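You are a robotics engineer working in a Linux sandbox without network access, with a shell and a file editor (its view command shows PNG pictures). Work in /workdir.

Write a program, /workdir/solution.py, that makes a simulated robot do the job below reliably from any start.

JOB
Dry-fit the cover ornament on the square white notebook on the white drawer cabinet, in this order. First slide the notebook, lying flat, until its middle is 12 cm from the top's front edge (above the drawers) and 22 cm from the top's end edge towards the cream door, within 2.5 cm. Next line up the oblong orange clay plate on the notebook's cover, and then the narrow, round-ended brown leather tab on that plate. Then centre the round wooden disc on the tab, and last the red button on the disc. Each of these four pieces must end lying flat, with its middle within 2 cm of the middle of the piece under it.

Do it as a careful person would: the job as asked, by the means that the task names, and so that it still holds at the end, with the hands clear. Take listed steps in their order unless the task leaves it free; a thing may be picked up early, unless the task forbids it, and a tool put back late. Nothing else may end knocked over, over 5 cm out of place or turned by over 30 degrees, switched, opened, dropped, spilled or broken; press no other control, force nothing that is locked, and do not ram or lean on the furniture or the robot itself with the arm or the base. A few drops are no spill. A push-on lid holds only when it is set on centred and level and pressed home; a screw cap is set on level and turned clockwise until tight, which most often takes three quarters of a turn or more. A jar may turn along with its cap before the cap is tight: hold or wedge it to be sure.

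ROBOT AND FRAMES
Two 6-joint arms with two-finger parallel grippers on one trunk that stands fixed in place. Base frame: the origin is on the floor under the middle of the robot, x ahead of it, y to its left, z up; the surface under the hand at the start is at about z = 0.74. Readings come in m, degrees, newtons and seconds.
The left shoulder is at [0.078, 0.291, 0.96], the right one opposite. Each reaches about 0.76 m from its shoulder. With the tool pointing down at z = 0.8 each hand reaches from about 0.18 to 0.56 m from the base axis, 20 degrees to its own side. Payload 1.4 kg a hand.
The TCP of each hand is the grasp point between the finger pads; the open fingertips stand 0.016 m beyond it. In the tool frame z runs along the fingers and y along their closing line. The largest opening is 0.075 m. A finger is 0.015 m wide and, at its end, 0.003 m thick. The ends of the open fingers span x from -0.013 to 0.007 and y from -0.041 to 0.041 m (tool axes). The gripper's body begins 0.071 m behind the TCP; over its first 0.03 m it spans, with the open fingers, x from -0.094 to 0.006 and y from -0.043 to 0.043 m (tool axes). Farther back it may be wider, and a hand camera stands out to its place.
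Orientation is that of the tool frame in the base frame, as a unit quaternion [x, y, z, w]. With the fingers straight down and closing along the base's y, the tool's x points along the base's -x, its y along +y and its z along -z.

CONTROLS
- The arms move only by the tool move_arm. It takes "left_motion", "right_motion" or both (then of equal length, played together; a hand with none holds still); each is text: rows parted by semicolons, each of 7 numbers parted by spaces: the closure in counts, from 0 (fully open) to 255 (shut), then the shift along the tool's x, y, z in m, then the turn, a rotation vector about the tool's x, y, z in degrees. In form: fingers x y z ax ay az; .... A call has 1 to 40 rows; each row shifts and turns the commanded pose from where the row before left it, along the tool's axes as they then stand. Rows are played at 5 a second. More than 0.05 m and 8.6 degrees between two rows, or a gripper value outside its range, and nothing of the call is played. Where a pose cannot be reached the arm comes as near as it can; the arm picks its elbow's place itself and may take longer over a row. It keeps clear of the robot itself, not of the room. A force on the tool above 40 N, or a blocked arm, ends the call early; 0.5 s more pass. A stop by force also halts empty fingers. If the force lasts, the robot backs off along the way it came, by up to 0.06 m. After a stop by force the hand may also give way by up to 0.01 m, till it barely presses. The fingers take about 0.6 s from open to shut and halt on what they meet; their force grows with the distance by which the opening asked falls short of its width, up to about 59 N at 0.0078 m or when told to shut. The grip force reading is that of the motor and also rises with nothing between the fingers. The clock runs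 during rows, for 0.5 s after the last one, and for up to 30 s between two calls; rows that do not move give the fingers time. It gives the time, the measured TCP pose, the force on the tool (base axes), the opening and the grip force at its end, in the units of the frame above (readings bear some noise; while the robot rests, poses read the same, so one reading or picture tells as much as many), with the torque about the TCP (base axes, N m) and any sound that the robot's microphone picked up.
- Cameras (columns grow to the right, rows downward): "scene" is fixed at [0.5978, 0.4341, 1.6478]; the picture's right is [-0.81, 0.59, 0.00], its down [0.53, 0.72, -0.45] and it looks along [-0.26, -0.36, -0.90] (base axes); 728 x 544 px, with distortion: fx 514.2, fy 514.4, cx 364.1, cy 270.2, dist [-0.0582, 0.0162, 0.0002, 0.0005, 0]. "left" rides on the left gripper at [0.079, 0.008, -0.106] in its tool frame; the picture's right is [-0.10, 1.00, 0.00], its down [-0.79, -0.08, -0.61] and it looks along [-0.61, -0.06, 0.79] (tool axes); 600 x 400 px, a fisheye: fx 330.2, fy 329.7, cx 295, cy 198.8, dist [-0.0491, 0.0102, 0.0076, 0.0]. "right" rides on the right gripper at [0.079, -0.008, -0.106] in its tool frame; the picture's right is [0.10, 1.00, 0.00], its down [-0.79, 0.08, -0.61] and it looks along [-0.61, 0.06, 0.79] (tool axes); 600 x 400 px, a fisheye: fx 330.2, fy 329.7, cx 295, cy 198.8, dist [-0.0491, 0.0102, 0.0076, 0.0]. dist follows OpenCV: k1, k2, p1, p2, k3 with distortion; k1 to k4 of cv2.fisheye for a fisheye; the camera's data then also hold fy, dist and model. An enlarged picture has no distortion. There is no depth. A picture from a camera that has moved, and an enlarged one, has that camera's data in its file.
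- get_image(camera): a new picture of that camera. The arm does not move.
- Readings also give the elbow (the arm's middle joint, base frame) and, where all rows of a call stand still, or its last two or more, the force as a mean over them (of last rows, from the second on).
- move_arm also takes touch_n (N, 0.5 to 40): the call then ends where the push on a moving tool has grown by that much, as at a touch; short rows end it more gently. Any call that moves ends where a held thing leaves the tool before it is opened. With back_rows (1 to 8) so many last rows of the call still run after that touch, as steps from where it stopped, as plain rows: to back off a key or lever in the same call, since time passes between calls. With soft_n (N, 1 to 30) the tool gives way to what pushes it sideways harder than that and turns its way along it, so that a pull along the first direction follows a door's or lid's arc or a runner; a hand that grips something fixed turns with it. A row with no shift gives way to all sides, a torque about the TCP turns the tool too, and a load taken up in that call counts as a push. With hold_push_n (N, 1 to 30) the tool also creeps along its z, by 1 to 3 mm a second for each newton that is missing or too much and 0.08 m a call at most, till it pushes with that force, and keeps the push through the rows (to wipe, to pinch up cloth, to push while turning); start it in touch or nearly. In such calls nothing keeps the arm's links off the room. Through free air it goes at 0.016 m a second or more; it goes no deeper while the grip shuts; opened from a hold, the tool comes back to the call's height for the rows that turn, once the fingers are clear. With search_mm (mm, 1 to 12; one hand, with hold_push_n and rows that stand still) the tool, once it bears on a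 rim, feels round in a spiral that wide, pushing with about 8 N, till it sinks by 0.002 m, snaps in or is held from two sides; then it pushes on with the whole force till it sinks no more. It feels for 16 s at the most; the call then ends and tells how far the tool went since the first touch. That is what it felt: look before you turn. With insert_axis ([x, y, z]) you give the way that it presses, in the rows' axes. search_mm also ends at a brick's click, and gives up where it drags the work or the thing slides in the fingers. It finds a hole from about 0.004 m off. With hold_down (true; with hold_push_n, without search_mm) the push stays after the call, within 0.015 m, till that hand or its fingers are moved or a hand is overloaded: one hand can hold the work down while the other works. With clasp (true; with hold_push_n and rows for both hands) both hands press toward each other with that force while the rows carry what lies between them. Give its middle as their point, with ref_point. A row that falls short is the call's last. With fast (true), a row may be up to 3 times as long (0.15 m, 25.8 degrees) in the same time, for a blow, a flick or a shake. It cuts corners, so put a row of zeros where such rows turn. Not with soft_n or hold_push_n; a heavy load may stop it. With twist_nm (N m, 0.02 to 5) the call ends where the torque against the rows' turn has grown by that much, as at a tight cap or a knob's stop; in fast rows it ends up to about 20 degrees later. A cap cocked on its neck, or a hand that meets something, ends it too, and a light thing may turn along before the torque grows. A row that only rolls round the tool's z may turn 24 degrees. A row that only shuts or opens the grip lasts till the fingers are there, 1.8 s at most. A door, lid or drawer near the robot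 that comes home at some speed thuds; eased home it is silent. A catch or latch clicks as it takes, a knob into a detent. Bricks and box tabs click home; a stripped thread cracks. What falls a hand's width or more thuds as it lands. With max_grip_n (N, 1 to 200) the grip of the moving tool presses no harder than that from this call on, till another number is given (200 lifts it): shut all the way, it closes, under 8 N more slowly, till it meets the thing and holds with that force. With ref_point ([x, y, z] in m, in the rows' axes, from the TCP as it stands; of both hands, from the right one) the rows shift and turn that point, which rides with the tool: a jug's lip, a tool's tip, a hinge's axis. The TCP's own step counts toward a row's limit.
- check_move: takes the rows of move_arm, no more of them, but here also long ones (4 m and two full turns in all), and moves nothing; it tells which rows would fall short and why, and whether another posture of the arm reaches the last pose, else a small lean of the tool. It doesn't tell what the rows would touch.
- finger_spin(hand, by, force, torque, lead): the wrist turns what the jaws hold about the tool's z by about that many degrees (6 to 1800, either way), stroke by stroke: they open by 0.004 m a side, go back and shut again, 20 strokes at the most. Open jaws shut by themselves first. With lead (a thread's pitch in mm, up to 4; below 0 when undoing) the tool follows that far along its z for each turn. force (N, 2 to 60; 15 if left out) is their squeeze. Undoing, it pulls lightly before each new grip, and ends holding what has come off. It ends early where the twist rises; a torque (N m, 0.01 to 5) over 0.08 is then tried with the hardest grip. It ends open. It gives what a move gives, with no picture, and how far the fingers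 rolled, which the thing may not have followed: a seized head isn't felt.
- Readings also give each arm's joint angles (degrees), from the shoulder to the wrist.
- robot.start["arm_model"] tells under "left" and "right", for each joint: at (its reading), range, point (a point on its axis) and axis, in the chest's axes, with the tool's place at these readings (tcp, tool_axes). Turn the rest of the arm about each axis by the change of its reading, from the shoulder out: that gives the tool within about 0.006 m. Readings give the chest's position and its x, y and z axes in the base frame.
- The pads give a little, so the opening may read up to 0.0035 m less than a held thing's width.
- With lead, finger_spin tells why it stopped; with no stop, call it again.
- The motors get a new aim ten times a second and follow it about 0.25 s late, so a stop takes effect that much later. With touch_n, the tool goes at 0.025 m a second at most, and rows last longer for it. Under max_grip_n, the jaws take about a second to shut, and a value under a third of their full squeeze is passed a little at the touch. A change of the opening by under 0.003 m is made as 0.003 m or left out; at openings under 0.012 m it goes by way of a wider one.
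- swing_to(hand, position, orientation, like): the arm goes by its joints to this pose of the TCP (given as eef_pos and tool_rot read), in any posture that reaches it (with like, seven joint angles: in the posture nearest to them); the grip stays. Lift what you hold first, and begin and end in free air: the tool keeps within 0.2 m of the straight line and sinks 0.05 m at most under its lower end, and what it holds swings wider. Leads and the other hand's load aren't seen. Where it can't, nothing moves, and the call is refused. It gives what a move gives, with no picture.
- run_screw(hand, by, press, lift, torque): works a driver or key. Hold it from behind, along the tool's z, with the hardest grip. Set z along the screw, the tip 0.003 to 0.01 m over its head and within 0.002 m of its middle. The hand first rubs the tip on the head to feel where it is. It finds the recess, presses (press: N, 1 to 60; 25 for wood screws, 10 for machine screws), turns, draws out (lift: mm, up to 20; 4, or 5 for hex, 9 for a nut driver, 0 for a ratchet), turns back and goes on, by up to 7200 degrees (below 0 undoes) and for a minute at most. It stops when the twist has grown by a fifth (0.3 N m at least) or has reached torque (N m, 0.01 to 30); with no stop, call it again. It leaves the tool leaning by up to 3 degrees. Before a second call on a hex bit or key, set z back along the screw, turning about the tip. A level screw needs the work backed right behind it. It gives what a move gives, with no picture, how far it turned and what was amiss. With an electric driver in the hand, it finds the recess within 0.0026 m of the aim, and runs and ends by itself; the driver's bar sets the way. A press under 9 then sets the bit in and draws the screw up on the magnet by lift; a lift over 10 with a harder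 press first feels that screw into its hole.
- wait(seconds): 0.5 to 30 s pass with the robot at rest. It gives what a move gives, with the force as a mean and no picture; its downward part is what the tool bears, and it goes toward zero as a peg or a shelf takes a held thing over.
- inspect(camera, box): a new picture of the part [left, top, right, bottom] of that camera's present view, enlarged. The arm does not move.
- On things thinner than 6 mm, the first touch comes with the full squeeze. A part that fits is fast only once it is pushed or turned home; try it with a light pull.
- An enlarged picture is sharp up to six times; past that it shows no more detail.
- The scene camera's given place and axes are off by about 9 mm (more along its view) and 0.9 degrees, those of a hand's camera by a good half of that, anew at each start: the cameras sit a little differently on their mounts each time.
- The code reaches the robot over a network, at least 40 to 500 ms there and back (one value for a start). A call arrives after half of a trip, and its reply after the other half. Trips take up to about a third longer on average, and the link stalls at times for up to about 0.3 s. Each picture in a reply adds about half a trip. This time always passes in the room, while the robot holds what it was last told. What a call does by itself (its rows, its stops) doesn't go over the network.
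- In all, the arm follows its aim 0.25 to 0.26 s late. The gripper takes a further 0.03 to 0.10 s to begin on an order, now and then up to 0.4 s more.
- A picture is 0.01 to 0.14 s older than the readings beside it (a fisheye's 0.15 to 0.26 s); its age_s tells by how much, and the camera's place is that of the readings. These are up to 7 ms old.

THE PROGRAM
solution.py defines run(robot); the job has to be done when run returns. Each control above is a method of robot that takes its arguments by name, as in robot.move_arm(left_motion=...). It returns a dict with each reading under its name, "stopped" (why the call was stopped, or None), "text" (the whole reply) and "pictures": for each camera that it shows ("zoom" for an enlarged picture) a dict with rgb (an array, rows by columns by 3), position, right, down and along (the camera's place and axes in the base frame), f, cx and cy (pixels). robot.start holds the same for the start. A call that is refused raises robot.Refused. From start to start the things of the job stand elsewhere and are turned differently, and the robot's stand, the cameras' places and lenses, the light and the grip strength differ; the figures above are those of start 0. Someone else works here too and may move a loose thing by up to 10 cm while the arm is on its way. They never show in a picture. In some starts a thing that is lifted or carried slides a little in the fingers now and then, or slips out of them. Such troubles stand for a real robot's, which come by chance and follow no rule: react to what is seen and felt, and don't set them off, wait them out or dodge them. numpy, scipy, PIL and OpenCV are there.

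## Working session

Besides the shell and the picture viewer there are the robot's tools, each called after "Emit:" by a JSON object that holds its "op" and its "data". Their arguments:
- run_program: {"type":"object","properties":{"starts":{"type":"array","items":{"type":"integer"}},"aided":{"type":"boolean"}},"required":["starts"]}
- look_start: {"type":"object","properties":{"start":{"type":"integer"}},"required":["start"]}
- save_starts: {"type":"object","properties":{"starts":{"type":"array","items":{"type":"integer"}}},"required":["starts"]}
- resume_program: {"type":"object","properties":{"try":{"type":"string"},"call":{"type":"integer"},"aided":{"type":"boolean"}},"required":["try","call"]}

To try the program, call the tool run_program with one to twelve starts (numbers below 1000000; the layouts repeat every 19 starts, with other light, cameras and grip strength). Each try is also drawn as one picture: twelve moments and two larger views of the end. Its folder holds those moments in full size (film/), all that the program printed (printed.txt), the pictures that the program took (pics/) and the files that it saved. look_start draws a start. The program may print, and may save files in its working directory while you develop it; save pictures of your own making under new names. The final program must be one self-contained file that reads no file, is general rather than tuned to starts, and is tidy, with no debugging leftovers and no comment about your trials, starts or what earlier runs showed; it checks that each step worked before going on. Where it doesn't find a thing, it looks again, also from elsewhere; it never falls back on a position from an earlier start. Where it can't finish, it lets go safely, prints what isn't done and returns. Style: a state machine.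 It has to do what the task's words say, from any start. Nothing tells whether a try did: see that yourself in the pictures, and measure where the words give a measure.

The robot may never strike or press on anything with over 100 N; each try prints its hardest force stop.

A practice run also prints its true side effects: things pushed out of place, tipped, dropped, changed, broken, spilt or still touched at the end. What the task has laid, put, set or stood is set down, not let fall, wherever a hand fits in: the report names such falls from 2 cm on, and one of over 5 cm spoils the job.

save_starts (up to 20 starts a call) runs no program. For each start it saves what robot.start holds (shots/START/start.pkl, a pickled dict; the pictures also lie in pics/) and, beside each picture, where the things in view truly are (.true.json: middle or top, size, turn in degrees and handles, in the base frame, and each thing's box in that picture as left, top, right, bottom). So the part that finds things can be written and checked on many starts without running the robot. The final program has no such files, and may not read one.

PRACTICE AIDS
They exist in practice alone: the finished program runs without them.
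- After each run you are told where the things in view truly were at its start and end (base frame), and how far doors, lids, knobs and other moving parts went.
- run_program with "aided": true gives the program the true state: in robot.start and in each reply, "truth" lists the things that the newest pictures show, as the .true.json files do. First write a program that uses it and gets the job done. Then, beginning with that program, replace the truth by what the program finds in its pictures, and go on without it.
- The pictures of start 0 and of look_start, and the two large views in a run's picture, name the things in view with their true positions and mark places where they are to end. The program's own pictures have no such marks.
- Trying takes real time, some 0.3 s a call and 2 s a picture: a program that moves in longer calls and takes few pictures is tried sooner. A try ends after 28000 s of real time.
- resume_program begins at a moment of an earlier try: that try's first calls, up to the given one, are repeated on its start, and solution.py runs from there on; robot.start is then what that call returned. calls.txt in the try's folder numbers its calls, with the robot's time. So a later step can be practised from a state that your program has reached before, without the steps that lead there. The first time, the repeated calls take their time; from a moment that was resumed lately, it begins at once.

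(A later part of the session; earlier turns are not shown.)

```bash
            result = options[name]
        self.mean, self.cov = result[0], np.linalg.inv(result[1])
        for name in sightings:
            self.known[name] = 1 if name in moved else self.known[name] + 1


'''
open('p2_vision.py','w').write(s)
E
cat > p3_arm.py <<'E'
# ---------------------------------------------------------------------------------------------
# Moving
# ---------------------------------------------------------------------------------------------
JOINTS = [0, 1, 3, 4, 5, 6]  # the third joint reading is fixed on these arms
LEAST_ELBOW = np.radians(38)
TRAVEL_Z = 0.88
PARKING = {"left": (0.26, 0.44, 0.93), "right": (0.28, -0.32, 0.93)}
GRIP_N = 18


class Arm:
    """One arm. `tip` and `axes` are where its fingertips truly are, as far as the world knows;
    `aim` is the pose of the TCP that its motors were last told, which they trail."""

    def __init__(self, robot, world, side):
        self.robot, self.world, self.side = robot, world, side
        model, chest = robot.start["arm_model"][side], np.array(robot.start["chest axes"])
        origin = np.array(robot.start["chest position"])
        self.home = np.radians(model["at"])[JOINTS]
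        self.limits = (np.radians(model["range"])[JOINTS] + [0.03, -0.03]).T
        self.hinges = np.array(model["point"])[JOINTS] @ chest + origin
        self.spindles = np.array(model["axis"])[JOINTS] @ chest
        self.spindles /= np.linalg.norm(self.spindles, axis=1, keepdims=True)
        self.home_pose = (model["tcp"] @ chest + origin,
                          rot(rotvec((model["tool_axes"] @ chest).T)))
        self.read(robot.start)
        self.aim = self.position, self.rotation
        self.closure = 0
        self.joints_at_picture = self.joints
        self.mounts = []  # measures of how far the camera sits from its given place, in tool axes

    def read(self, reply):
        self.position = np.array(reply[f"{self.side}_eef_pos"])
        self.rotation = Rotation.from_quat(reply[f"{self.side}_tool_rot"]).as_matrix()
        self.joints = np.radians(reply[f"{self.side}_joint angles"])[JOINTS]
        self.gap = reply[f"{self.side}_finger_gap"]

    @property
    def axes(self):
        return rot(self.world[self.side][3:]) @ self.rotation

    @property
    def tip(self):
        return self.position + self.world[self.side][:3] + self.axes @ TIP

    @property
    def yaw(self):
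        return np.arctan2(-self.axes[0, 1], self.axes[1, 1])

    @property
    def lowest(self):
        """The height of the fingers' points."""
        return self.tip[2] + (APEX[0] - TIP[0]) * self.axes[2, 0]

    def as_read(self, tip, axes):
        """What the TCP reads when the fingertips truly have this pose."""
        offset = self.world[self.side]
        return tip - axes @ TIP - offset[:3], rot(-offset[3:]) @ axes

    def bearing(self, place):
        """The yaw that points from the shoulder to a place."""
        return np.arctan2(*(place[:2] - self.hinges[0, :2])[::-1])

    def forward(self, joints):
        """The TCP's position and axes at these joint angles, and how each joint moves them."""
        axes, shift, hinges, spindles = np.eye(3), np.zeros(3), [], []
        for hinge, spindle, angle in zip(self.hinges, self.spindles, joints - self.home):
            hinges.append(axes @ hinge + shift)
            spindles.append(axes @ spindle)
            axes = axes @ rot(spindle * angle)
            shift = hinges[-1] - axes @ hinge
        position = axes @ self.home_pose[0] + shift
        slope = np.hstack([np.cross(spindles, position - hinges), 0.3 * np.array(spindles)]).T
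        return position, axes @ self.home_pose[1], slope

    def inverse(self, position, axes, joints):
        """The joint angles that come nearest to a pose of the TCP, and whether they reach it."""
        for _ in range(30):
            at, at_axes, slope = self.forward(joints)
            error = np.append(position - at, 0.3 * rotvec(axes @ at_axes.T))
            if np.linalg.norm(error) < 0.0002:
                return joints, True
            step = np.linalg.solve(slope.T @ slope + 2e-4 * np.eye(6), slope.T @ error)
            joints = np.clip(joints + step * min(1, 0.4 / np.abs(step).max()), *self.limits)
        return joints, False

    def reaches(self, tip, axes):
        """Whether the arm can work at this pose, with its elbow bent."""
        joints, reached = self.inverse(tip - axes @ TIP, axes, self.home)
        return reached and joints[2] > LEAST_ELBOW

    def send(self, position, axes, step=0.03, still=1, **options):
        """Leads the aim to a pose, through poses that the arm can take. False if it was stopped."""
        start, start_axes = self.aim
        twist = rotvec(axes @ start_axes.T)
        count = max(np.linalg.norm(position - start) / step, np.linalg.norm(twist) / 0.1)
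        path, joints = [self.aim], self.joints
        for share in np.linspace(0, 1, min(int(count), 32) + 2)[1:]:
            pose = start + share * (position - start), rot(share * twist) @ start_axes
            joints, reached = self.inverse(*pose, joints)
            path.append(pose if reached else self.forward(joints)[:2])
        rows = [[*(a.T @ (q - p)), *np.degrees(rotvec(a.T @ b))]
                for (p, a), (q, b) in zip(path, path[1:])] + [[0.0] * 6] * still
        motion = "; ".join(f"{self.closure} " + " ".join(f"{v:.5f}" for v in row) for row in rows)
        reply = self.robot.move_arm(**{f"{self.side}_motion": motion}, **options)
        self.read(reply)
        self.aim = path[-1]
        if reply["stopped"]:
            self.aim = min(path, key=lambda pose: np.linalg.norm(pose[0] - self.position))
        return not reply["stopped"]

    def nudge(self, shift, twist=(0.0, 0.0, 0.0), **options):
        """Shifts the aim of the fingertips, and turns it about them."""
        position, axes = self.aim
        turned = rot(twist) @ axes
        return self.send(position + shift + (axes - turned) @ TIP, turned, **options)

    def go(self, tip, axes, **options):
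        """A move through free air."""
        arrived = self.send(*self.as_read(tip, axes), **options)
        if np.linalg.norm(self.aim[0] - self.position) > 0.03:
            self.aim = self.position, self.rotation
        return arrived

    def travel(self, tip, axes):
        """Goes to a pose over the things on the cabinet: up, across and down."""
        if np.linalg.norm(tip[:2] - self.tip[:2]) > 0.05:
            if self.tip[2] < TRAVEL_Z - 0.02:
                self.go(np.append(self.tip[:2], TRAVEL_Z), self.axes, still=0)
            if tip[2] < TRAVEL_Z - 0.02:
                self.go(np.append(tip[:2], TRAVEL_Z), axes, still=0)
        self.go(tip, axes)

    def park(self):
        if np.linalg.norm(self.tip - PARKING[self.side]) > 0.04:
            self.travel(np.array(PARKING[self.side]), hand_axes(0.0, 0.0))

    def settle(self, tip, axes):
        """Works off the joints' sag and friction near a pose."""
        for _ in range(5):
            shift, twist = tip - self.tip, rotvec(axes @ self.axes.T)
            if (np.linalg.norm(shift[:2]) < 0.0015 and -0.006 < shift[2] < 0.003
                    and np.linalg.norm(twist) < 0.015):
                return
            if not self.nudge(shift * [0.9, 0.9, 0.7], 0.7 * twist, step=0.015):
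                return

    def lower(self, place, surface):
        """Goes down over a place till the hand stops sinking; returns its height over `surface`."""
        heights, sank = [self.lowest - surface], False
        while heights[-1] > -0.012 and len(heights) < 30:
            above, aside = heights[-1], place - self.tip[:2]
            steer = 0.6 if above > 0.005 and np.linalg.norm(aside) > 0.001 else 0.0
            moved = self.nudge([*(steer * aside), -np.clip(above / 2.5, 0.003, 0.008)])
            heights.append(self.lowest - surface)
            sank = sank or heights[0] - heights[-1] > 0.003
            steps = 2 if heights[-1] < 0.004 else 4
            stalled = len(heights) > steps and heights[-1 - steps] - heights[-1] < 0.0015
            if not moved or (stalled and sank) or self.position[2] - self.aim[0][2] > 0.028:
                break
        return heights[-1]

    def bear(self, depth):
        """Aims this far below the hand, so that it rests on what it touches with a matching push."""
        self.nudge((self.position[2] - depth - self.aim[0][2]) * UP, step=0.01)

    def drag(self, shift):
        """Draws the pressing fingertips along, then lets the arm's sideways strain out."""
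        goal, strain = self.tip[:2] + shift, -shift
        for _ in range(8):
            rest = goal - self.tip[:2]
            if np.linalg.norm(rest) < 0.003 or np.linalg.norm(strain + rest) > 0.07:
                break
            strain = strain + rest
            if not self.nudge([*rest, 0.0], step=0.01):
                return
        self.nudge([*(self.tip[:2] - goal - strain), 0.0], step=0.015)

    def rise(self, height):
        self.nudge((height + 0.005 - self.lowest + self.position[2] - self.aim[0][2]) * UP,
                   step=0.012)

    def set_gap(self, gap):
        """Opens the fingers that far; with 0 they close on what lies between them."""
        closure = int(255 * np.clip(1 - gap / MAX_GAP, 0, 1))
        if closure != self.closure:
            self.closure = closure
            self.send(*self.aim, still=4 if gap else 6, max_grip_n=GRIP_N)

    def view(self, picture=None):
        """A picture of the hand's camera. The arm's error drifts with every change of posture."""
        picture = picture or self.robot.get_image(camera=self.side)["pictures"][self.side]
        change = np.degrees(np.linalg.norm(self.joints - self.joints_at_picture))
        self.joints_at_picture = self.joints
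        self.world.loosen(self.side, [min(0.0007 + 0.00005 * change, 0.004)] * 3
                          + [np.radians(min(0.25 + 0.025 * change, 2.0))] * 3)
        view = View(picture, self.side, self.position)
        if self.gap > 0.06:
            self.measure_mount(view)
        if self.mounts:
            view.centre += self.rotation @ np.median(self.mounts, axis=0)
        return view

    def measure_mount(self, view):
        """Finds where the camera sits from where it sees the points of the two open fingers."""
        normal, pull = np.zeros((3, 3)), np.zeros(3)
        for sign in (-1, 1):
            apex = self.position + self.rotation @ ((APEX + [0, self.gap / 2, 0]) * [1, sign, 1])
            pixel = view.finger_point(view.project(apex, np.zeros(6)))
            if pixel is None:
                return
            ray = view.fisheye_ray(pixel)
            across = np.eye(3) - np.outer(ray, ray)
            normal += across
            pull += across @ (apex - view.centre)
        mount = self.rotation.T @ np.linalg.solve(normal, pull)
        if np.linalg.norm(mount) < 0.018:
            self.mounts.append(mount)


E
cat > p4_job.py <<'E'
# ---------------------------------------------------------------------------------------------
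# The job
# ---------------------------------------------------------------------------------------------
# Where to look from: the hand, its fingertips' place, and its yaw and tilt in degrees.
VIEWPOINTS = (
    ("right", (0.36, -0.19, 0.92), 0, 0),
    ("left", (0.45, 0.04, 0.91), 50, 5),
    ("left", (0.42, 0.14, 0.91), -50, 0),
    ("left", (0.34, 0.10, 0.92), 0, 0),
    ("scene", None, 0, 0),
    ("left", (0.43, 0.00, 0.90), -20, 10),
    ("right", (0.44, -0.10, 0.90), 10, 10),
    ("right", (0.30, -0.10, 0.91), 0, 0),
    ("right", (0.40, -0.18, 0.92), 60, 0),
    ("left", (0.46, 0.20, 0.91), 0, 10),
    ("left", (0.30, 0.22, 0.91), 20, 0),
    ("left", (0.44, 0.12, 0.90), 80, 0),
)
MOST_TRIES, MOST_SURVEYS = 9, 6
GOOD_ENOUGH = 0.018  # a step that has been done is taken up again only beyond this
HOVER = 0.014
FINGER_ROOM = 0.007  # between an open finger and the piece, where nothing is in the way
PRESS_DEPTH = 0.026

# How to get at a thing: the hand's tilt, its yaw at the thing and at the goal, its opening, and
# the place of the fingertips from the thing's middle.
Plan = namedtuple("Plan", "arm tilt yaw end_yaw gap offset")


class State(Enum):
    SURVEY = auto()
    CHOOSE = auto()
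    SLIDE = auto()
    APPROACH = auto()
    GRASP = auto()
    CARRY = auto()
    PLACE = auto()
    CHECK = auto()
    FINISH = auto()
    GIVE_UP = auto()
    END = auto()


class Job:
    """Each state is the method of its name, which returns the next state."""

    def __init__(self, robot):
        self.robot, self.world = robot, World()
        self.arms = {side: Arm(robot, self.world, side) for side in SIDES}
        self.arm = self.arms["right"]
        self.done, self.tries = set(), Counter()
        self.subject = None  # the thing that is being moved
        self.spot = None  # where it goes, if that isn't its place in the stack
        self.plan = None
        self.origin = None  # where the piece in the hand was taken from
        self.hold = None  # that piece's underside in tool axes, and its yaw from the hand's

    def run(self):
        state = State.SURVEY
        while state is not State.END:
            try:
                state = getattr(self, state.name.lower())()
            except self.robot.Refused as refusal:
                print(f"Refused: {refusal}")
                state = State.END if state is State.GIVE_UP else State.GIVE_UP

    # ----- States -----
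    def survey(self):
        """Looks from one viewpoint after another till every thing has been found."""
        self.tries["survey"] += 1
        if self.tries["survey"] > MOST_SURVEYS:
            return State.GIVE_UP
        for side, tip, yaw, tilt in VIEWPOINTS:
            if side == "scene":
                self.arm.park()
                view = View(self.robot.get_image(camera=side)["pictures"][side], side)
            else:
                self.use(self.arms[side]).set_gap(MAX_GAP)
                self.arm.travel(np.array(tip), hand_axes(*np.radians([yaw, tilt])))
                view = self.arm.view()
            self.world.observe(view, self.unsure())
            if not self.unsure():
                return State.CHOOSE
        return State.SURVEY

    def choose(self):
        """Takes up the first step that doesn't hold, or first clears what is in its way."""
        if any(name not in self.world.known for name in SHAPES):
            return State.SURVEY
        step = next((name for name in STACK if not self.holds(name)), None)
        self.done = set(STACK[:STACK.index(step)] if step else STACK)
        if step is None:
            return State.FINISH
        self.tries[step] += 1
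        if self.tries[step] > MOST_TRIES:
            return State.GIVE_UP
        way = self.route() if step == "notebook" else self.goal(step)[None, :2]
        blocker = self.blocker(step, way)
        self.subject, self.spot = blocker or step, None
        if blocker:
            self.spot = self.free_spot(blocker, step, way)
            if self.spot is None:
                return State.GIVE_UP
        elif step == "notebook":
            self.spot = way[len(way) // 2]
        if self.subject in PIECES:
            self.plan = self.best_plan(self.grasps(), self.target())
            if self.plan:
                return State.APPROACH
            self.spot = self.free_spot(self.subject, step, way, drawn=True)
            if self.spot is None:
                return State.GIVE_UP
        self.plan = self.best_plan(self.presses(), self.target())
        return State.SLIDE if self.plan else State.GIVE_UP

    def slide(self):
        """Presses the fingertips on the subject and draws it along the top."""
        name, plan, world = self.subject, self.plan, self.world
        if not self.still_there():
            return State.CHOOSE
        self.arm.set_gap(plan.gap)
        place, surface = world[name][:2] + plan.offset, world.upper_face(name)
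        axes = hand_axes(plan.yaw, plan.tilt)
        self.arm.go(np.append(place, surface + 2 * HOVER), axes)
        self.arm.settle(np.append(place, surface + HOVER), axes)
        if abs(self.arm.lower(place, surface)) < 0.01:
            shift = self.spot - world[name][:2]
            self.arm.bear(PRESS_DEPTH)
            self.arm.drag(shift)
            for moved in (name, *world.riders(name)):
                world.put(moved, world[moved] + [*shift, 0.0, 0.0], sigma=0.015)
        self.arm.rise(surface + 0.04)
        return State.CHECK

    def approach(self):
        """Brings the open fingers just over the piece, which must still lie where it was seen."""
        name, world = self.subject, self.world
        if not self.still_there():
            return State.CHOOSE
        self.arm.set_gap(self.plan.gap)
        self.arm.go(*self.grasp_pose(2 * HOVER))
        for _ in range(3):
            before = world[name]
            self.arm.settle(*self.grasp_pose(HOVER))
            seen = name in world.observe(self.arm.view(), [name])
            if not seen or self.has_moved(before):
                self.arm.rise(world.upper_face(name) + 0.06)
                return State.CHOOSE if seen else State.CHECK
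            if np.linalg.norm((self.grasp_pose(HOVER)[0] - self.arm.tip)[:2]) < 0.002:
                break
        return State.GRASP

    def grasp(self):
        """Sets the fingertips down beside the piece, closes them and checks their opening."""
        name, arm = self.subject, self.arm
        self.origin = self.world[name]
        if arm.lower(self.grasp_pose(0.0)[0][:2], self.origin[2]) < 0.012:
            arm.set_gap(0.0)
            if abs(arm.gap + 0.001 - SHAPES[name].width) < 0.004:
                point = arm.axes.T @ np.append(self.origin[:2] - arm.tip[:2], arm.lowest - arm.tip[2])
                self.hold = point * [1, 0, 1], 0.0
                self.world.forget(name)
                return State.CARRY
            self.release(self.plan.gap)
        arm.rise(self.origin[2] + 0.05)
        return State.CHECK

    def carry(self):
        """Takes the piece low over the cabinet to just above its goal, and lines it up there."""
        name, arm, world = self.subject, self.arm, self.world
        under = STACK[STACK.index(name) - 1] if self.spot is None else None
        height = max(world.upper_face("notebook") + 0.018, self.origin[2] + HOVER)
        arm.rise(height)
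        if not self.holding():
            return self.lost_hold()
        tip, axes = self.place_pose(HOVER)
        back = arm.tip[:2] - tip[:2]
        stage = tip[:2] + back * min(1.0, 0.085 / np.linalg.norm(back))
        arm.go(np.append(stage, height + 0.003), axes, step=0.02)
        seen = self.look_holding(under)
        if self.holding():
            arm.rise(max(height, self.place_pose(HOVER)[0][2]))
            arm.go(*self.place_pose(HOVER + 0.004), step=0.02)
        for _ in range(4):
            if not self.holding():
                return self.lost_hold()
            arm.settle(*self.place_pose(HOVER))
            seen |= self.look_holding(under)
            if under and not (under in seen and all(map(self.holds, self.done))):
                return self.put_back(None if under in seen else under)
            if np.linalg.norm((self.place_pose(HOVER)[0] - arm.tip)[:2]) < 0.003:
                break
        return State.PLACE

    def place(self):
        """Lowers the piece till it bears, lets go and rises."""
        if not self.holding():
            return self.lost_hold()
        surface = self.target()[2]
        self.arm.lower(self.place_pose(0.0)[0][:2], surface)
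        self.world.put(self.subject, self.carried_pose() * [1, 1, 0, 1] + [0, 0, surface, 0])
        self.hold = None
        self.release(self.arm.gap + 0.009)
        self.arm.rise(surface + 0.05)
        return State.CHECK

    def check(self):
        """Looks at what has just been handled, and at the rest of the stack."""
        name, world = self.subject, self.world
        self.arm.set_gap(MAX_GAP)
        if name == "notebook":
            seen = self.measure_notebook([name])
        else:
            seen = self.overlook(self.plan.end_yaw, self.plan.tilt, [name, *self.done - {"notebook"}])
            if name not in seen:
                seen = self.overlook(self.arm.bearing(world[name]) - 0.5, self.plan.tilt, [name])
        if name not in seen:
            world.forget(name)
        return State.CHOOSE

    def finish(self):
        """Checks the whole job once more and takes the hands away."""
        seen = self.measure_notebook(STACK)
        if "button" not in seen:
            self.world.forget("button")
        if not all(map(self.holds, STACK)):
            return State.CHOOSE
        self.arm.park()
        print("Done: the notebook is in its place, with plate, tab, disc and button stacked on it.")
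        return State.END

    def give_up(self):
        """Sets down what the hand holds, takes the hands away and says what isn't done."""
        lost = [name for name in SHAPES if name not in self.world.known]
        undone = [name for name in STACK if not self.holds(name)]
        print(f"Not done: {', '.join(undone)} not in place."
              + (f" Not found: {', '.join(lost)}." if lost else ""))
        if self.hold is not None:
            place = self.arm.tip[:2]
            self.arm.lower(place, self.world.resting_height(self.subject, place))
            self.release(self.arm.gap + 0.009)
        self.arm.park()
        return State.END

    # ----- Goals -----
    def goal(self, name):
        """The pose in which a thing is to end; its yaw counts up to its symmetry."""
        world = self.world
        if name == "notebook":
            corner = world["corner"]
            place = corner[:2] + turn(corner[3]) @ [FROM_FRONT_EDGE, -FROM_END_EDGE]
            return np.array([*place, TOP_Z, world[name][3]])
        under = STACK[STACK.index(name) - 1]
        return world[under] + [0.0, 0.0, SHAPES[under].height, 0.0]

    def target(self):
        """The pose to which the subject is going."""
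        if self.spot is None:
            return self.goal(self.subject)
        return np.array([*self.spot, self.world.resting_height(self.subject, self.spot),
                         self.world[self.subject][3]])

    def yaw_period(self, name):
        """The turns that leave a piece lined up with the thing under it; 0 for any."""
        return {"plate": np.pi / 2, "tab": np.pi}.get(name, 0.0)

    def holds(self, name):
        """Whether a step's result is there. The demand eases with each try, inside the job's own."""
        before = STACK[STACK.index(name) - 1] if name in PIECES else "corner"
        if name not in self.world.known or before not in self.world.known:
            return False
        error, period = self.world[name] - self.goal(name), self.yaw_period(name)
        limit = GOOD_ENOUGH if name in self.done else min(0.007 + 0.002 * self.tries[name], 0.016)
        return (np.linalg.norm(error[:2]) < limit
                and (not period or abs(wrap(error[3], period)) < 15 * limit))

    def unsure(self):
        """The things still to be found. White on white has to be seen twice."""
        return [name for name in SHAPES
                if self.world.known.get(name, 0) < (1 if name in PIECES else 2)]

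    # ----- Plans -----
    def neighbours(self, name):
        """The things that a thing may run into: neither under it nor on it."""
        world = self.world
        return [other for other in STACK if other != name and other not in world.riders(name)
                and world.upper_face(other) > world[name][2] + 0.001]

    def route(self):
        """Points along the notebook's way, which bends at its middle point to pass the pieces."""
        pose, goal = self.world["notebook"], self.goal("notebook")[:2]
        bends = grid_round((pose[:2] + goal) / 2, np.abs(pose[:2] - goal) / 2 + 0.02, 0.015)
        bends = np.vstack([goal, bends.reshape(-1, 2)])[:, None]
        shares = np.linspace(0, 1, 7)[:, None]
        ways = np.hstack([pose[:2] + shares * (bends - pose[:2]),
                          bends + shares[1:] * (goal - bends)])
        steps = np.linalg.norm(np.diff(ways, axis=1), axis=2)
        cost = steps.sum(axis=1) + 0.04 * (np.arange(len(ways)) > 0)
        for other in self.neighbours("notebook"):
            room = clearance("notebook", pose, ways[:, 1:], other, self.world[other])
            cost += (steps * np.square(np.maximum(0.025 - room, 0) / 0.012)).sum(axis=1)
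        return ways[cost.argmin()]

    def blocker(self, step, way):
        """A later piece that lies in a step's way."""
        world = self.world
        for other in STACK[STACK.index(step) + 1:]:
            room = clearance(step, self.goal(step), way, other, world[other])
            if other not in world.riders(step) and room.min() < -0.004:
                return other
        return None

    def free_spot(self, name, step, way, drawn=False):
        """The nearest place on the top for a piece that is clear of the others and of a step's way.
        If it is to be drawn there, it also comes nearer to the robot and meets nothing."""
        world, pose = self.world, self.world[name]
        places = grid_round(pose[:2], (0.2, 0.2), 0.015).reshape(-1, 2)
        spread = np.array([world[other][:2] for other in STACK])
        free = ((world.inside_top(places) > 0.05) & (places[:, 0] < spread[:, 0].max())
                & (places[:, 1] > spread[:, 1].min() - 0.01))
        distance = np.linalg.norm(places - pose[:2], axis=1)
        for other in set(STACK) - {name}:
            free &= clearance(name, pose, places, other, world[other]) > 0.025
            if drawn:
                lines = pose[:2] + np.linspace(0, 1, 6)[:, None, None] * (places - pose[:2])
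                room = clearance(name, pose, lines, other, world[other])
                free &= room.min(axis=0) > np.minimum(room[0] - 0.002, 0.005)
        for place in way if step != name else ():
            free &= clearance(name, pose, places, step, np.append(place, world[step][2:])) > 0.025
        free &= distance > 0.025
        cost = distance + places[:, 0] * (0.9 if drawn else 0.3)
        return places[free][cost[free].argmin()] if free.any() else None

    def grasps(self):
        """Ways to pinch the subject, each as a penalty and a plan still without arm and tilt."""
        name, world = self.subject, self.world
        pose, goal, shape = world[name], self.target(), SHAPES[name]
        period = self.yaw_period(name)
        yaws = pose[3] + np.pi * np.arange(2) if period else np.radians(np.arange(-90, 91, 15))
        end_yaws = (wrap(goal[3] + np.arange(0, 2 * np.pi, period), 2 * np.pi) if period else [None])
        for yaw in wrap(yaws, 2 * np.pi):
            sideways = heading(yaw + np.pi / 2)
            rooms = [self.finger_room(yaw, sign * sideways) for sign in (-1, 1)]
            if min(rooms) >= 0.0015:
                for end_yaw in end_yaws:
                    yield (4000 * (FINGER_ROOM - min(rooms)),
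                           Plan(None, None, yaw, end_yaw, shape.width + sum(rooms),
                                sideways * (rooms[1] - rooms[0]) / 2))

    def finger_room(self, yaw, outward):
        """How far from the subject a finger can stand on this side, on the top and touching nothing."""
        name, world = self.subject, self.world
        pose = world[name]
        edge = pose[:2] + outward * SHAPES[name].width / 2
        for room in np.arange(FINGER_ROOM, 0.001, -0.001):
            finger = edge + outward * room + np.outer([-0.008, 0.0, 0.014], heading(yaw))
            heights = {other: world.upper_face(other) - pose[2] for other in self.neighbours(name)}
            if world.inside_top(finger[1]) > 0.002 and all(
                    distance_to(other, world[other], finger).min() > room + 0.003 + 0.2 * height
                    for other, height in heights.items() if height > SHAPES[name].height / 3):
                return room
        return 0.0

    def presses(self):
        """Ways to set the fingertips on the subject, beside whatever lies on it."""
        name, world = self.subject, self.world
        pose = world[name]
        gap = MAX_GAP if name == "notebook" else SHAPES[name].width / 3
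        for yaw in np.radians(np.arange(-90, 91, 10)):
            for back in np.array([0.0, 0.15, 0.3]) * SHAPES[name].width:
                offset = -back * heading(yaw)
                fingers = pose[:2] + offset + np.outer([-gap, gap], heading(yaw + np.pi / 2)) / 2
                if all(distance_to(other, world[other], fingers).min() > 0.005
                       for other in world.riders(name)):
                    yield 500 * back, Plan(None, None, yaw, yaw, gap, offset)

    def best_plan(self, options, goal):
        """The option that an arm reaches at both ends with the least tilt and the straightest wrist."""
        pose, candidates = self.world[self.subject], []
        for penalty, plan in options:
            for arm in self.arms.values():
                end_yaw = arm.bearing(goal) if plan.end_yaw is None else plan.end_yaw
                askew = abs(plan.yaw - arm.bearing(pose)) + abs(end_yaw - arm.bearing(goal))
                for tilt in range(0, 41, 5):
                    candidates.append((penalty + tilt + 6 * askew + 3 * (arm is not self.arm),
                                       plan._replace(arm=arm, tilt=np.radians(tilt), end_yaw=end_yaw)))
        for _, plan in sorted(candidates, key=lambda candidate: candidate[0]):
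            if all(plan.arm.reaches(np.append(end[:2] + plan.offset, end[2] + 0.04),
                                    hand_axes(yaw, plan.tilt))
                   for end, yaw in ((pose, plan.yaw), (goal, plan.end_yaw))):
                return plan
        return None

    # ----- Looks -----
    def use(self, arm):
        """Makes this arm the working one, with the other out of its way."""
        for other in self.arms.values():
            if other is not arm:
                other.park()
        self.arm = arm
        return arm

    def overlook(self, yaw, tilt, wanted):
        """Looks at the subject from a hand's breadth above it."""
        pose, axes = self.world[self.subject], hand_axes(yaw, tilt)
        spot = np.append(pose[:2] - 0.03 * heading(yaw), self.world.upper_face(self.subject))
        self.arm.travel(spot - 0.09 * axes[:, 2], axes)
        return self.world.observe(self.arm.view(), wanted)

    def still_there(self):
        """Brings the planned hand over the subject and sees whether the plan still stands."""
        name, plan = self.subject, self.plan
        before = self.world[name]
        self.use(plan.arm).set_gap(MAX_GAP)
        if name not in self.overlook(plan.yaw, plan.tilt, [name]):
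            if name not in self.overlook(plan.yaw - 0.4, plan.tilt, [name]):
                self.world.forget(name)
                return False
        return not self.has_moved(before)

    def has_moved(self, before):
        change, symmetry = self.world[self.subject] - before, SHAPES[self.subject].symmetry_deg
        return (np.linalg.norm(change[:2]) > 0.015
                or (symmetry and abs(wrap(change[3], np.radians(symmetry))) > 0.15))

    def measure_notebook(self, wanted):
        """Looks at the notebook together with both edges of the top, from two sides."""
        arm, seen = self.use(self.arms["left"]), set()
        arm.set_gap(MAX_GAP)
        for inset, yaw in (((0.13, -0.21), 45), ((0.10, -0.11), -45)):
            corner = self.world["corner"]
            arm.travel(np.append(corner[:2] + turn(corner[3]) @ inset, 0.91),
                       hand_axes(corner[3] + np.radians(yaw), 0.0))
            seen |= self.world.observe(arm.view(), wanted)
        return seen

    def look_holding(self, under):
        """Sees how the piece sits in the fingers, and what lies about."""
        name, arm, world = self.subject, self.arm, self.world
        if not self.holding():
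            return set()
        view = arm.view()
        found = world.find_near(view, name, self.carried_pose(), held=True)
        if found is not None:
            self.hold = arm.axes.T @ (found.pose[:3] - arm.tip), found.pose[3] - arm.yaw
        view.hide(name, self.carried_pose(), world[arm.side])
        return world.observe(view, [under] if under in PIECES else [])

    # ----- Handling -----
    def grasp_pose(self, above):
        """The fingertips' pose over the subject, `above` its upper face."""
        pose, plan, period = self.world[self.subject], self.plan, self.yaw_period(self.subject)
        yaw = plan.yaw + (wrap(pose[3] - plan.yaw, np.pi) if period else 0.0)
        return (np.append(pose[:2] + plan.offset, self.world.upper_face(self.subject) + above),
                hand_axes(yaw, plan.tilt))

    def place_pose(self, above):
        """The fingertips' pose that has the held piece lined up `above` its target."""
        goal, plan, period = self.target(), self.plan, self.yaw_period(self.subject)
        point, twist = self.hold
        yaw = plan.end_yaw + (wrap(goal[3] - twist - plan.end_yaw, period) if period else 0.0)
        axes = hand_axes(yaw, plan.tilt)
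        return np.append(goal[:2] - (axes @ point)[:2], goal[2] + above), axes

    def carried_pose(self):
        point, twist = self.hold
        return np.append(self.arm.tip + self.arm.axes @ point, self.arm.yaw + twist)

    def holding(self):
        return self.arm.gap > SHAPES[self.subject].width / 2

    def release(self, gap):
        """Takes the hand's weight off first, so that the opening fingers drag nothing along."""
        self.arm.bear(0.001)
        self.arm.set_gap(gap)

    def lost_hold(self):
        """The piece has left the fingers: it is looked for under them."""
        pose = self.carried_pose()
        pose[2] = self.world.resting_height(self.subject, pose[:2])
        self.world.put(self.subject, pose, sigma=0.025)
        self.hold = None
        self.arm.rise(self.arm.lowest + 0.03)
        return State.CHECK

    def put_back(self, missing):
        """The stack isn't as it was: the piece goes back to where it came from."""
        self.world.forget(missing)
        self.spot, self.plan = self.origin[:2], self.plan._replace(end_yaw=self.plan.yaw)
        self.origin = self.carried_pose() - [0.0, 0.0, HOVER, 0.0]
        return State.CARRY


def run(robot):
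    Job(robot).run()
E
cat > devlog.py <<'E'


# ======================= development wrapper =======================
import pickle as _pk, time as _tm, traceback as _tb
np.set_printoptions(precision=1, suppress=True, linewidth=220)
_NM={'notebook':'notebook','slab':'plate','tab':'tab','blank':'disc','button':'button'}
_LOG=[]; _TXT=[]; _T={}
def _say(*a): _TXT.append(' '.join(str(x) for x in a))
def _truth(tr):
    for t in tr or []:
        n=t['name'].split()[-1]
        if n in _NM and 'centre' in t: _T[_NM[n]]=np.array([*t['centre'][:2],t['foot_top_z'][0],np.radians(t['yaw']),t.get('tilt',0)])
        if t['name']=='side cabinet top': _T['corner']=np.array([t['top'][0]-.219,t['top'][1]+.38,.74,0,0])
class _Proxy:
    def __init__(s,r): s._r=r; s.start=r.start; s.Refused=r.Refused; s.n=0; s.job=None; _truth(r.start.get('truth'))
    def __getattr__(s,name):
        f=getattr(s._r,name)
        def g(**kw):
            r=f(**kw); s.n+=1; _truth(r.get('truth'))
            if name=='move_arm':
                h='left' if 'left_motion' in kw else 'right'; s.last=r
                if r['stopped']: _say('   STOPPED',r['stopped']); print('stopped:',r['stopped'][:80])
                if 'sound' in r['text'].lower() or 'thud' in r['text'].lower(): _say('   TEXT',r['text'][-200:])
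            return r
        return g
_send=Arm.send
def _send2(s,*a,**k):
    r=_send(s,*a,**k)
    import sys
    fr=sys._getframe(1); nm=[]
    while fr and len(nm)<3 and fr.f_code.co_name not in('run','_st'): nm.append(fr.f_code.co_name); fr=fr.f_back
    _say('     mv',s.robot.n,s.side[0],'<'.join(nm),'tip',s.tip*1000,'lag',(s.position-s.aim[0])*1000,np.degrees(rotvec(s.rotation@s.aim[1].T)),'gap %.1f'%(s.gap*1000),'F',s.robot.last[s.side+'_contact_force'])
    return r
Arm.send=_send2
_fuse=World.fuse
def _fuse2(s,view,sg):
    s._sg=sg; s._before=dict(s.known); return _fuse(s,view,sg)
World.fuse=_fuse2
_obs=World.observe
def _obs2(s,view,wanted=()):
    job=s._job
    e=dict(pic={k:(cv2.imencode('.png',v)[1] if k=='rgb' else v) for k,v in view.picture.items()},camera=view.camera,centre=view.centre.copy(),pivot=view.pivot.copy(),mean=s.mean.copy(),cov=s.cov.copy(),known=dict(s.known),wanted=list(wanted),truth=dict(_T),
           held=(job.subject,job.carried_pose()) if job.hold is not None else None,n=job.robot.n,state=job._state)
    t0=_tm.time(); r=_obs(s,view,wanted)
    e.update(seen={n:(f.pose,f.marks.pixels) for n,f in s._sg.items()},after=s.mean.copy(),known_after=dict(s.known)); _LOG.append(e)
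    def d(n):
        x='%s%d%s'%(n[:3],len(s._sg[n].marks.index),'*' if s.known.get(n)==1 else '')
        v=(s[n]-_T[n][:4]) if n in _T else s[n]
        p=np.radians(SHAPES[n].symmetry_deg)
        return x+'[%.0f,%.0f%s]'%(v[0]*1000,v[1]*1000,',%.0fd'%np.degrees(wrap(v[3],p)) if p else '')
    o=s[view.camera]
    _say('  LOOK',len(_LOG)-1,'call',job.robot.n,view.camera,'%.1fs'%(_tm.time()-t0),' '.join(d(n) for n in SHAPES if n in r),'| missed',[n for n in wanted if n not in r],'off',o[:3]*1000,np.degrees(o[3:]),
         'hold %s %.0f'%(job.hold[0]*1000,np.degrees(job.hold[1])) if job.hold is not None else '')
    return r
World.observe=_obs2
def run(robot):
    p=_Proxy(robot); job=Job(p); job.world._job=job; seq=[]
    def wrapstate(name):
        f=getattr(job,name)
        def _st():
            job._state=name; pl=job.plan
            _say('STATE',name,job.subject,'spot',None if job.spot is None else job.spot*1000,'' if not pl else '%s tilt %.0f yaw %.0f->%.0f gap %.0f off %s'%(pl.arm.side,*np.degrees([pl.tilt,pl.yaw,pl.end_yaw]),pl.gap*1000,pl.offset*1000))
            if name not in('choose','check','carry'): seq.append(name[:3]+(':'+job.subject[:3] if name in('slide','approach') else ''))
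            return f()
        setattr(job,name,_st)
    for st in State:
        if st is not State.END: wrapstate(st.name.lower())
    try: job.run()
    except Exception: print(_tb.format_exc()); _say(_tb.format_exc())
    finally:
        print(' '.join(seq),'| calls',p.n,'looks',len(_LOG))
        for a in job.arms.values(): _say('mounts',a.side,len(a.mounts),np.median(a.mounts,0)*1000 if a.mounts else None,np.std(a.mounts,0)*1000 if a.mounts else None)
        _say('final',{n:(job.world[n][:2]*1000) for n in SHAPES},'truth',{n:v[:2]*1000 for n,v in _T.items()})
        open('dev.txt','w').write('\n'.join(_TXT)); _pk.dump(_LOG,open('looks.pkl','wb'))
E
cat > build.sh <<'E'
#!/bin/bash
cd /workdir/dev
cat p1_base.py p2_vision.py p3_arm.py p4_job.py > /workdir/dev/final.py
if [ "$1" = dev ]; then cat final.py devlog.py > /workdir/solution.py; else cp final.py /workdir/solution.py; fi
python3 -m py_compile /workdir/solution.py && wc -l final.py && awk 'length>100{print "long line " FNR}' final.py
E
chmod +x build.sh; ./build.sh dev; tail -5 p1_base.py | cat -A | tail -4; head -3 p2_vision.py
```

```text
1237 final.py
long line 300
long line 495
long line 686
long line 902
long line 956
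long line 1010
long line 1082
long line 1093
long line 1120
long line 1128
    xs, ys = (step * np.arange(-round(h / step), round(h / step) + 1) for h in half)$
    return middle + np.stack(np.meshgrid(xs, ys, indexing="ij"), axis=-1)$
$
$
# ---------------------------------------------------------------------------------------------
# Seeing
# ---------------------------------------------------------------------------------------------
```

Emit:
{"op": "run_program", "data": {"starts": [0], "aided": true}}

```text
start 0: the program ran to its end; ended at 574 s after 430 calls; force stops 0; side effects: none; picture: runs/006_start0/film.png
truly, at the start (base frame, m): notebook middle [0.512, 0.142, 0.75], turned -180.0 degrees; side cabinet top top [0.512, -0.1, 0.74], turned -90.0 degrees; polymer clay slab middle [0.43, -0.127, 0.744], turned 180.0 degrees; stiff leather tab middle [0.446, -0.191, 0.741], turned 180.0 degrees; wooden magnet blank middle [0.589, -0.128, 0.744], turned -160.0 degrees; coat button middle [0.323, 0.236, 0.742], turned 127.0 degrees; typewriter q key middle [0.423, -0.267, 0.778], slid to -0.0 (shut 0.0, open 0.003); typewriter a key middle [0.408, -0.267, 0.772], slid to -0.0 (shut 0.0, open 0.003); typewriter w key middle [0.419, -0.278, 0.778], slid to -0.0 (shut 0.0, open 0.003); typewriter s key middle [0.403, -0.279, 0.772], slid to -0.0 (shut 0.0, open 0.003); typewriter e key middle [0.414, -0.29, 0.778], slid to -0.0 (shut 0.0, open 0.003); typewriter z key middle [0.389, -0.273, 0.766], slid to -0.0 (shut 0.0, open 0.003); typewriter d key middle [0.398, -0.291, 0.772], slid to -0.0 (shut 0.0, open 0.003); typewriter r key middle [0.409, -0.302, 0.778], slid to -0.0 (shut 0.0, open 0.003); typewriter x key middle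 [0.385, -0.285, 0.766], slid to -0.0 (shut 0.0, open 0.003); typewriter f key middle [0.393, -0.303, 0.772], slid to -0.0 (shut 0.0, open 0.003)
truly, at the end (base frame, m): notebook middle [0.423, 0.051, 0.75], turned 180.0 degrees; side cabinet top top [0.512, -0.1, 0.74], turned -90.0 degrees; polymer clay slab middle [0.417, 0.059, 0.764], turned 179.0 degrees; stiff leather tab middle [0.374, 0.148, 0.752], turned 167.0 degrees; wooden magnet blank middle [0.379, 0.156, 0.755], turned -154.0 degrees; coat button middle [0.325, 0.241, 0.742], turned 126.0 degrees; typewriter m key middle [0.361, -0.345, 0.766], slid to -0.0 (shut 0.0, open 0.003); typewriter l key middle [0.369, -0.362, 0.772], slid to -0.0 (shut 0.0, open 0.003); typewriter n key middle [0.365, -0.333, 0.766], slid to -0.0 (shut 0.0, open 0.003); typewriter k key middle [0.374, -0.35, 0.772], slid to -0.0 (shut 0.0, open 0.003); typewriter j key middle [0.379, -0.338, 0.772], slid to -0.0 (shut 0.0, open 0.003); typewriter b key middle [0.37, -0.321, 0.766], slid to -0.0 (shut 0.0, open 0.003); typewriter o key middle [0.385, -0.361, 0.778], slid to -0.0 (shut 0.0, open 0.003); typewriter p key middle [0.38, -0.373, 0.778], slid to -0.0 (shut 0.0, open 0.003); typewriter i key middle [0.39, -0.35, 0.778], slid to -0.0 (shut 0.0, open 0.003); typewriter space bar middle [0.363, -0.304, 0.762], slid to -0.0 (shut 0.0, open 0.003)
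truly, parts that move: typewriter q key slides from 0 (shut) to 3 (open) mm: -0 at the start, -0 to -0 on the way, -0 at the end; typewriter a key slides from 0 (shut) to 3 (open) mm: -0 at the start, -0 to -0 on the way, -0 at the end; typewriter w key slides from 0 (shut) to 3 (open) mm: -0 at the start, -0 to -0 on the way, -0 at the end; typewriter s key slides from 0 (shut) to 3 (open) mm: -0 at the start, -0 to -0 on the way, -0 at the end; typewriter e key slides from 0 (shut) to 3 (open) mm: -0 at the start, -0 to -0 on the way, -0 at the end; typewriter z key slides from 0 (shut) to 3 (open) mm: -0 at the start, -0 to -0 on the way, -0 at the end; typewriter d key slides from 0 (shut) to 3 (open) mm: -0 at the start, -0 to -0 on the way, -0 at the end; typewriter r key slides from 0 (shut) to 3 (open) mm: -0 at the start, -0 to -0 on the way, -0 at the end
Not done: disc, button not in place. Not found: disc.
sur sli:not sli:not sli:not app:pla gra pla app:tab gra pla app:dis gra pla sur app:dis gra pla app:but gra pla sur app:but gra pla sur sli:dis sur app:dis sur sur giv | calls 430 looks 78
```

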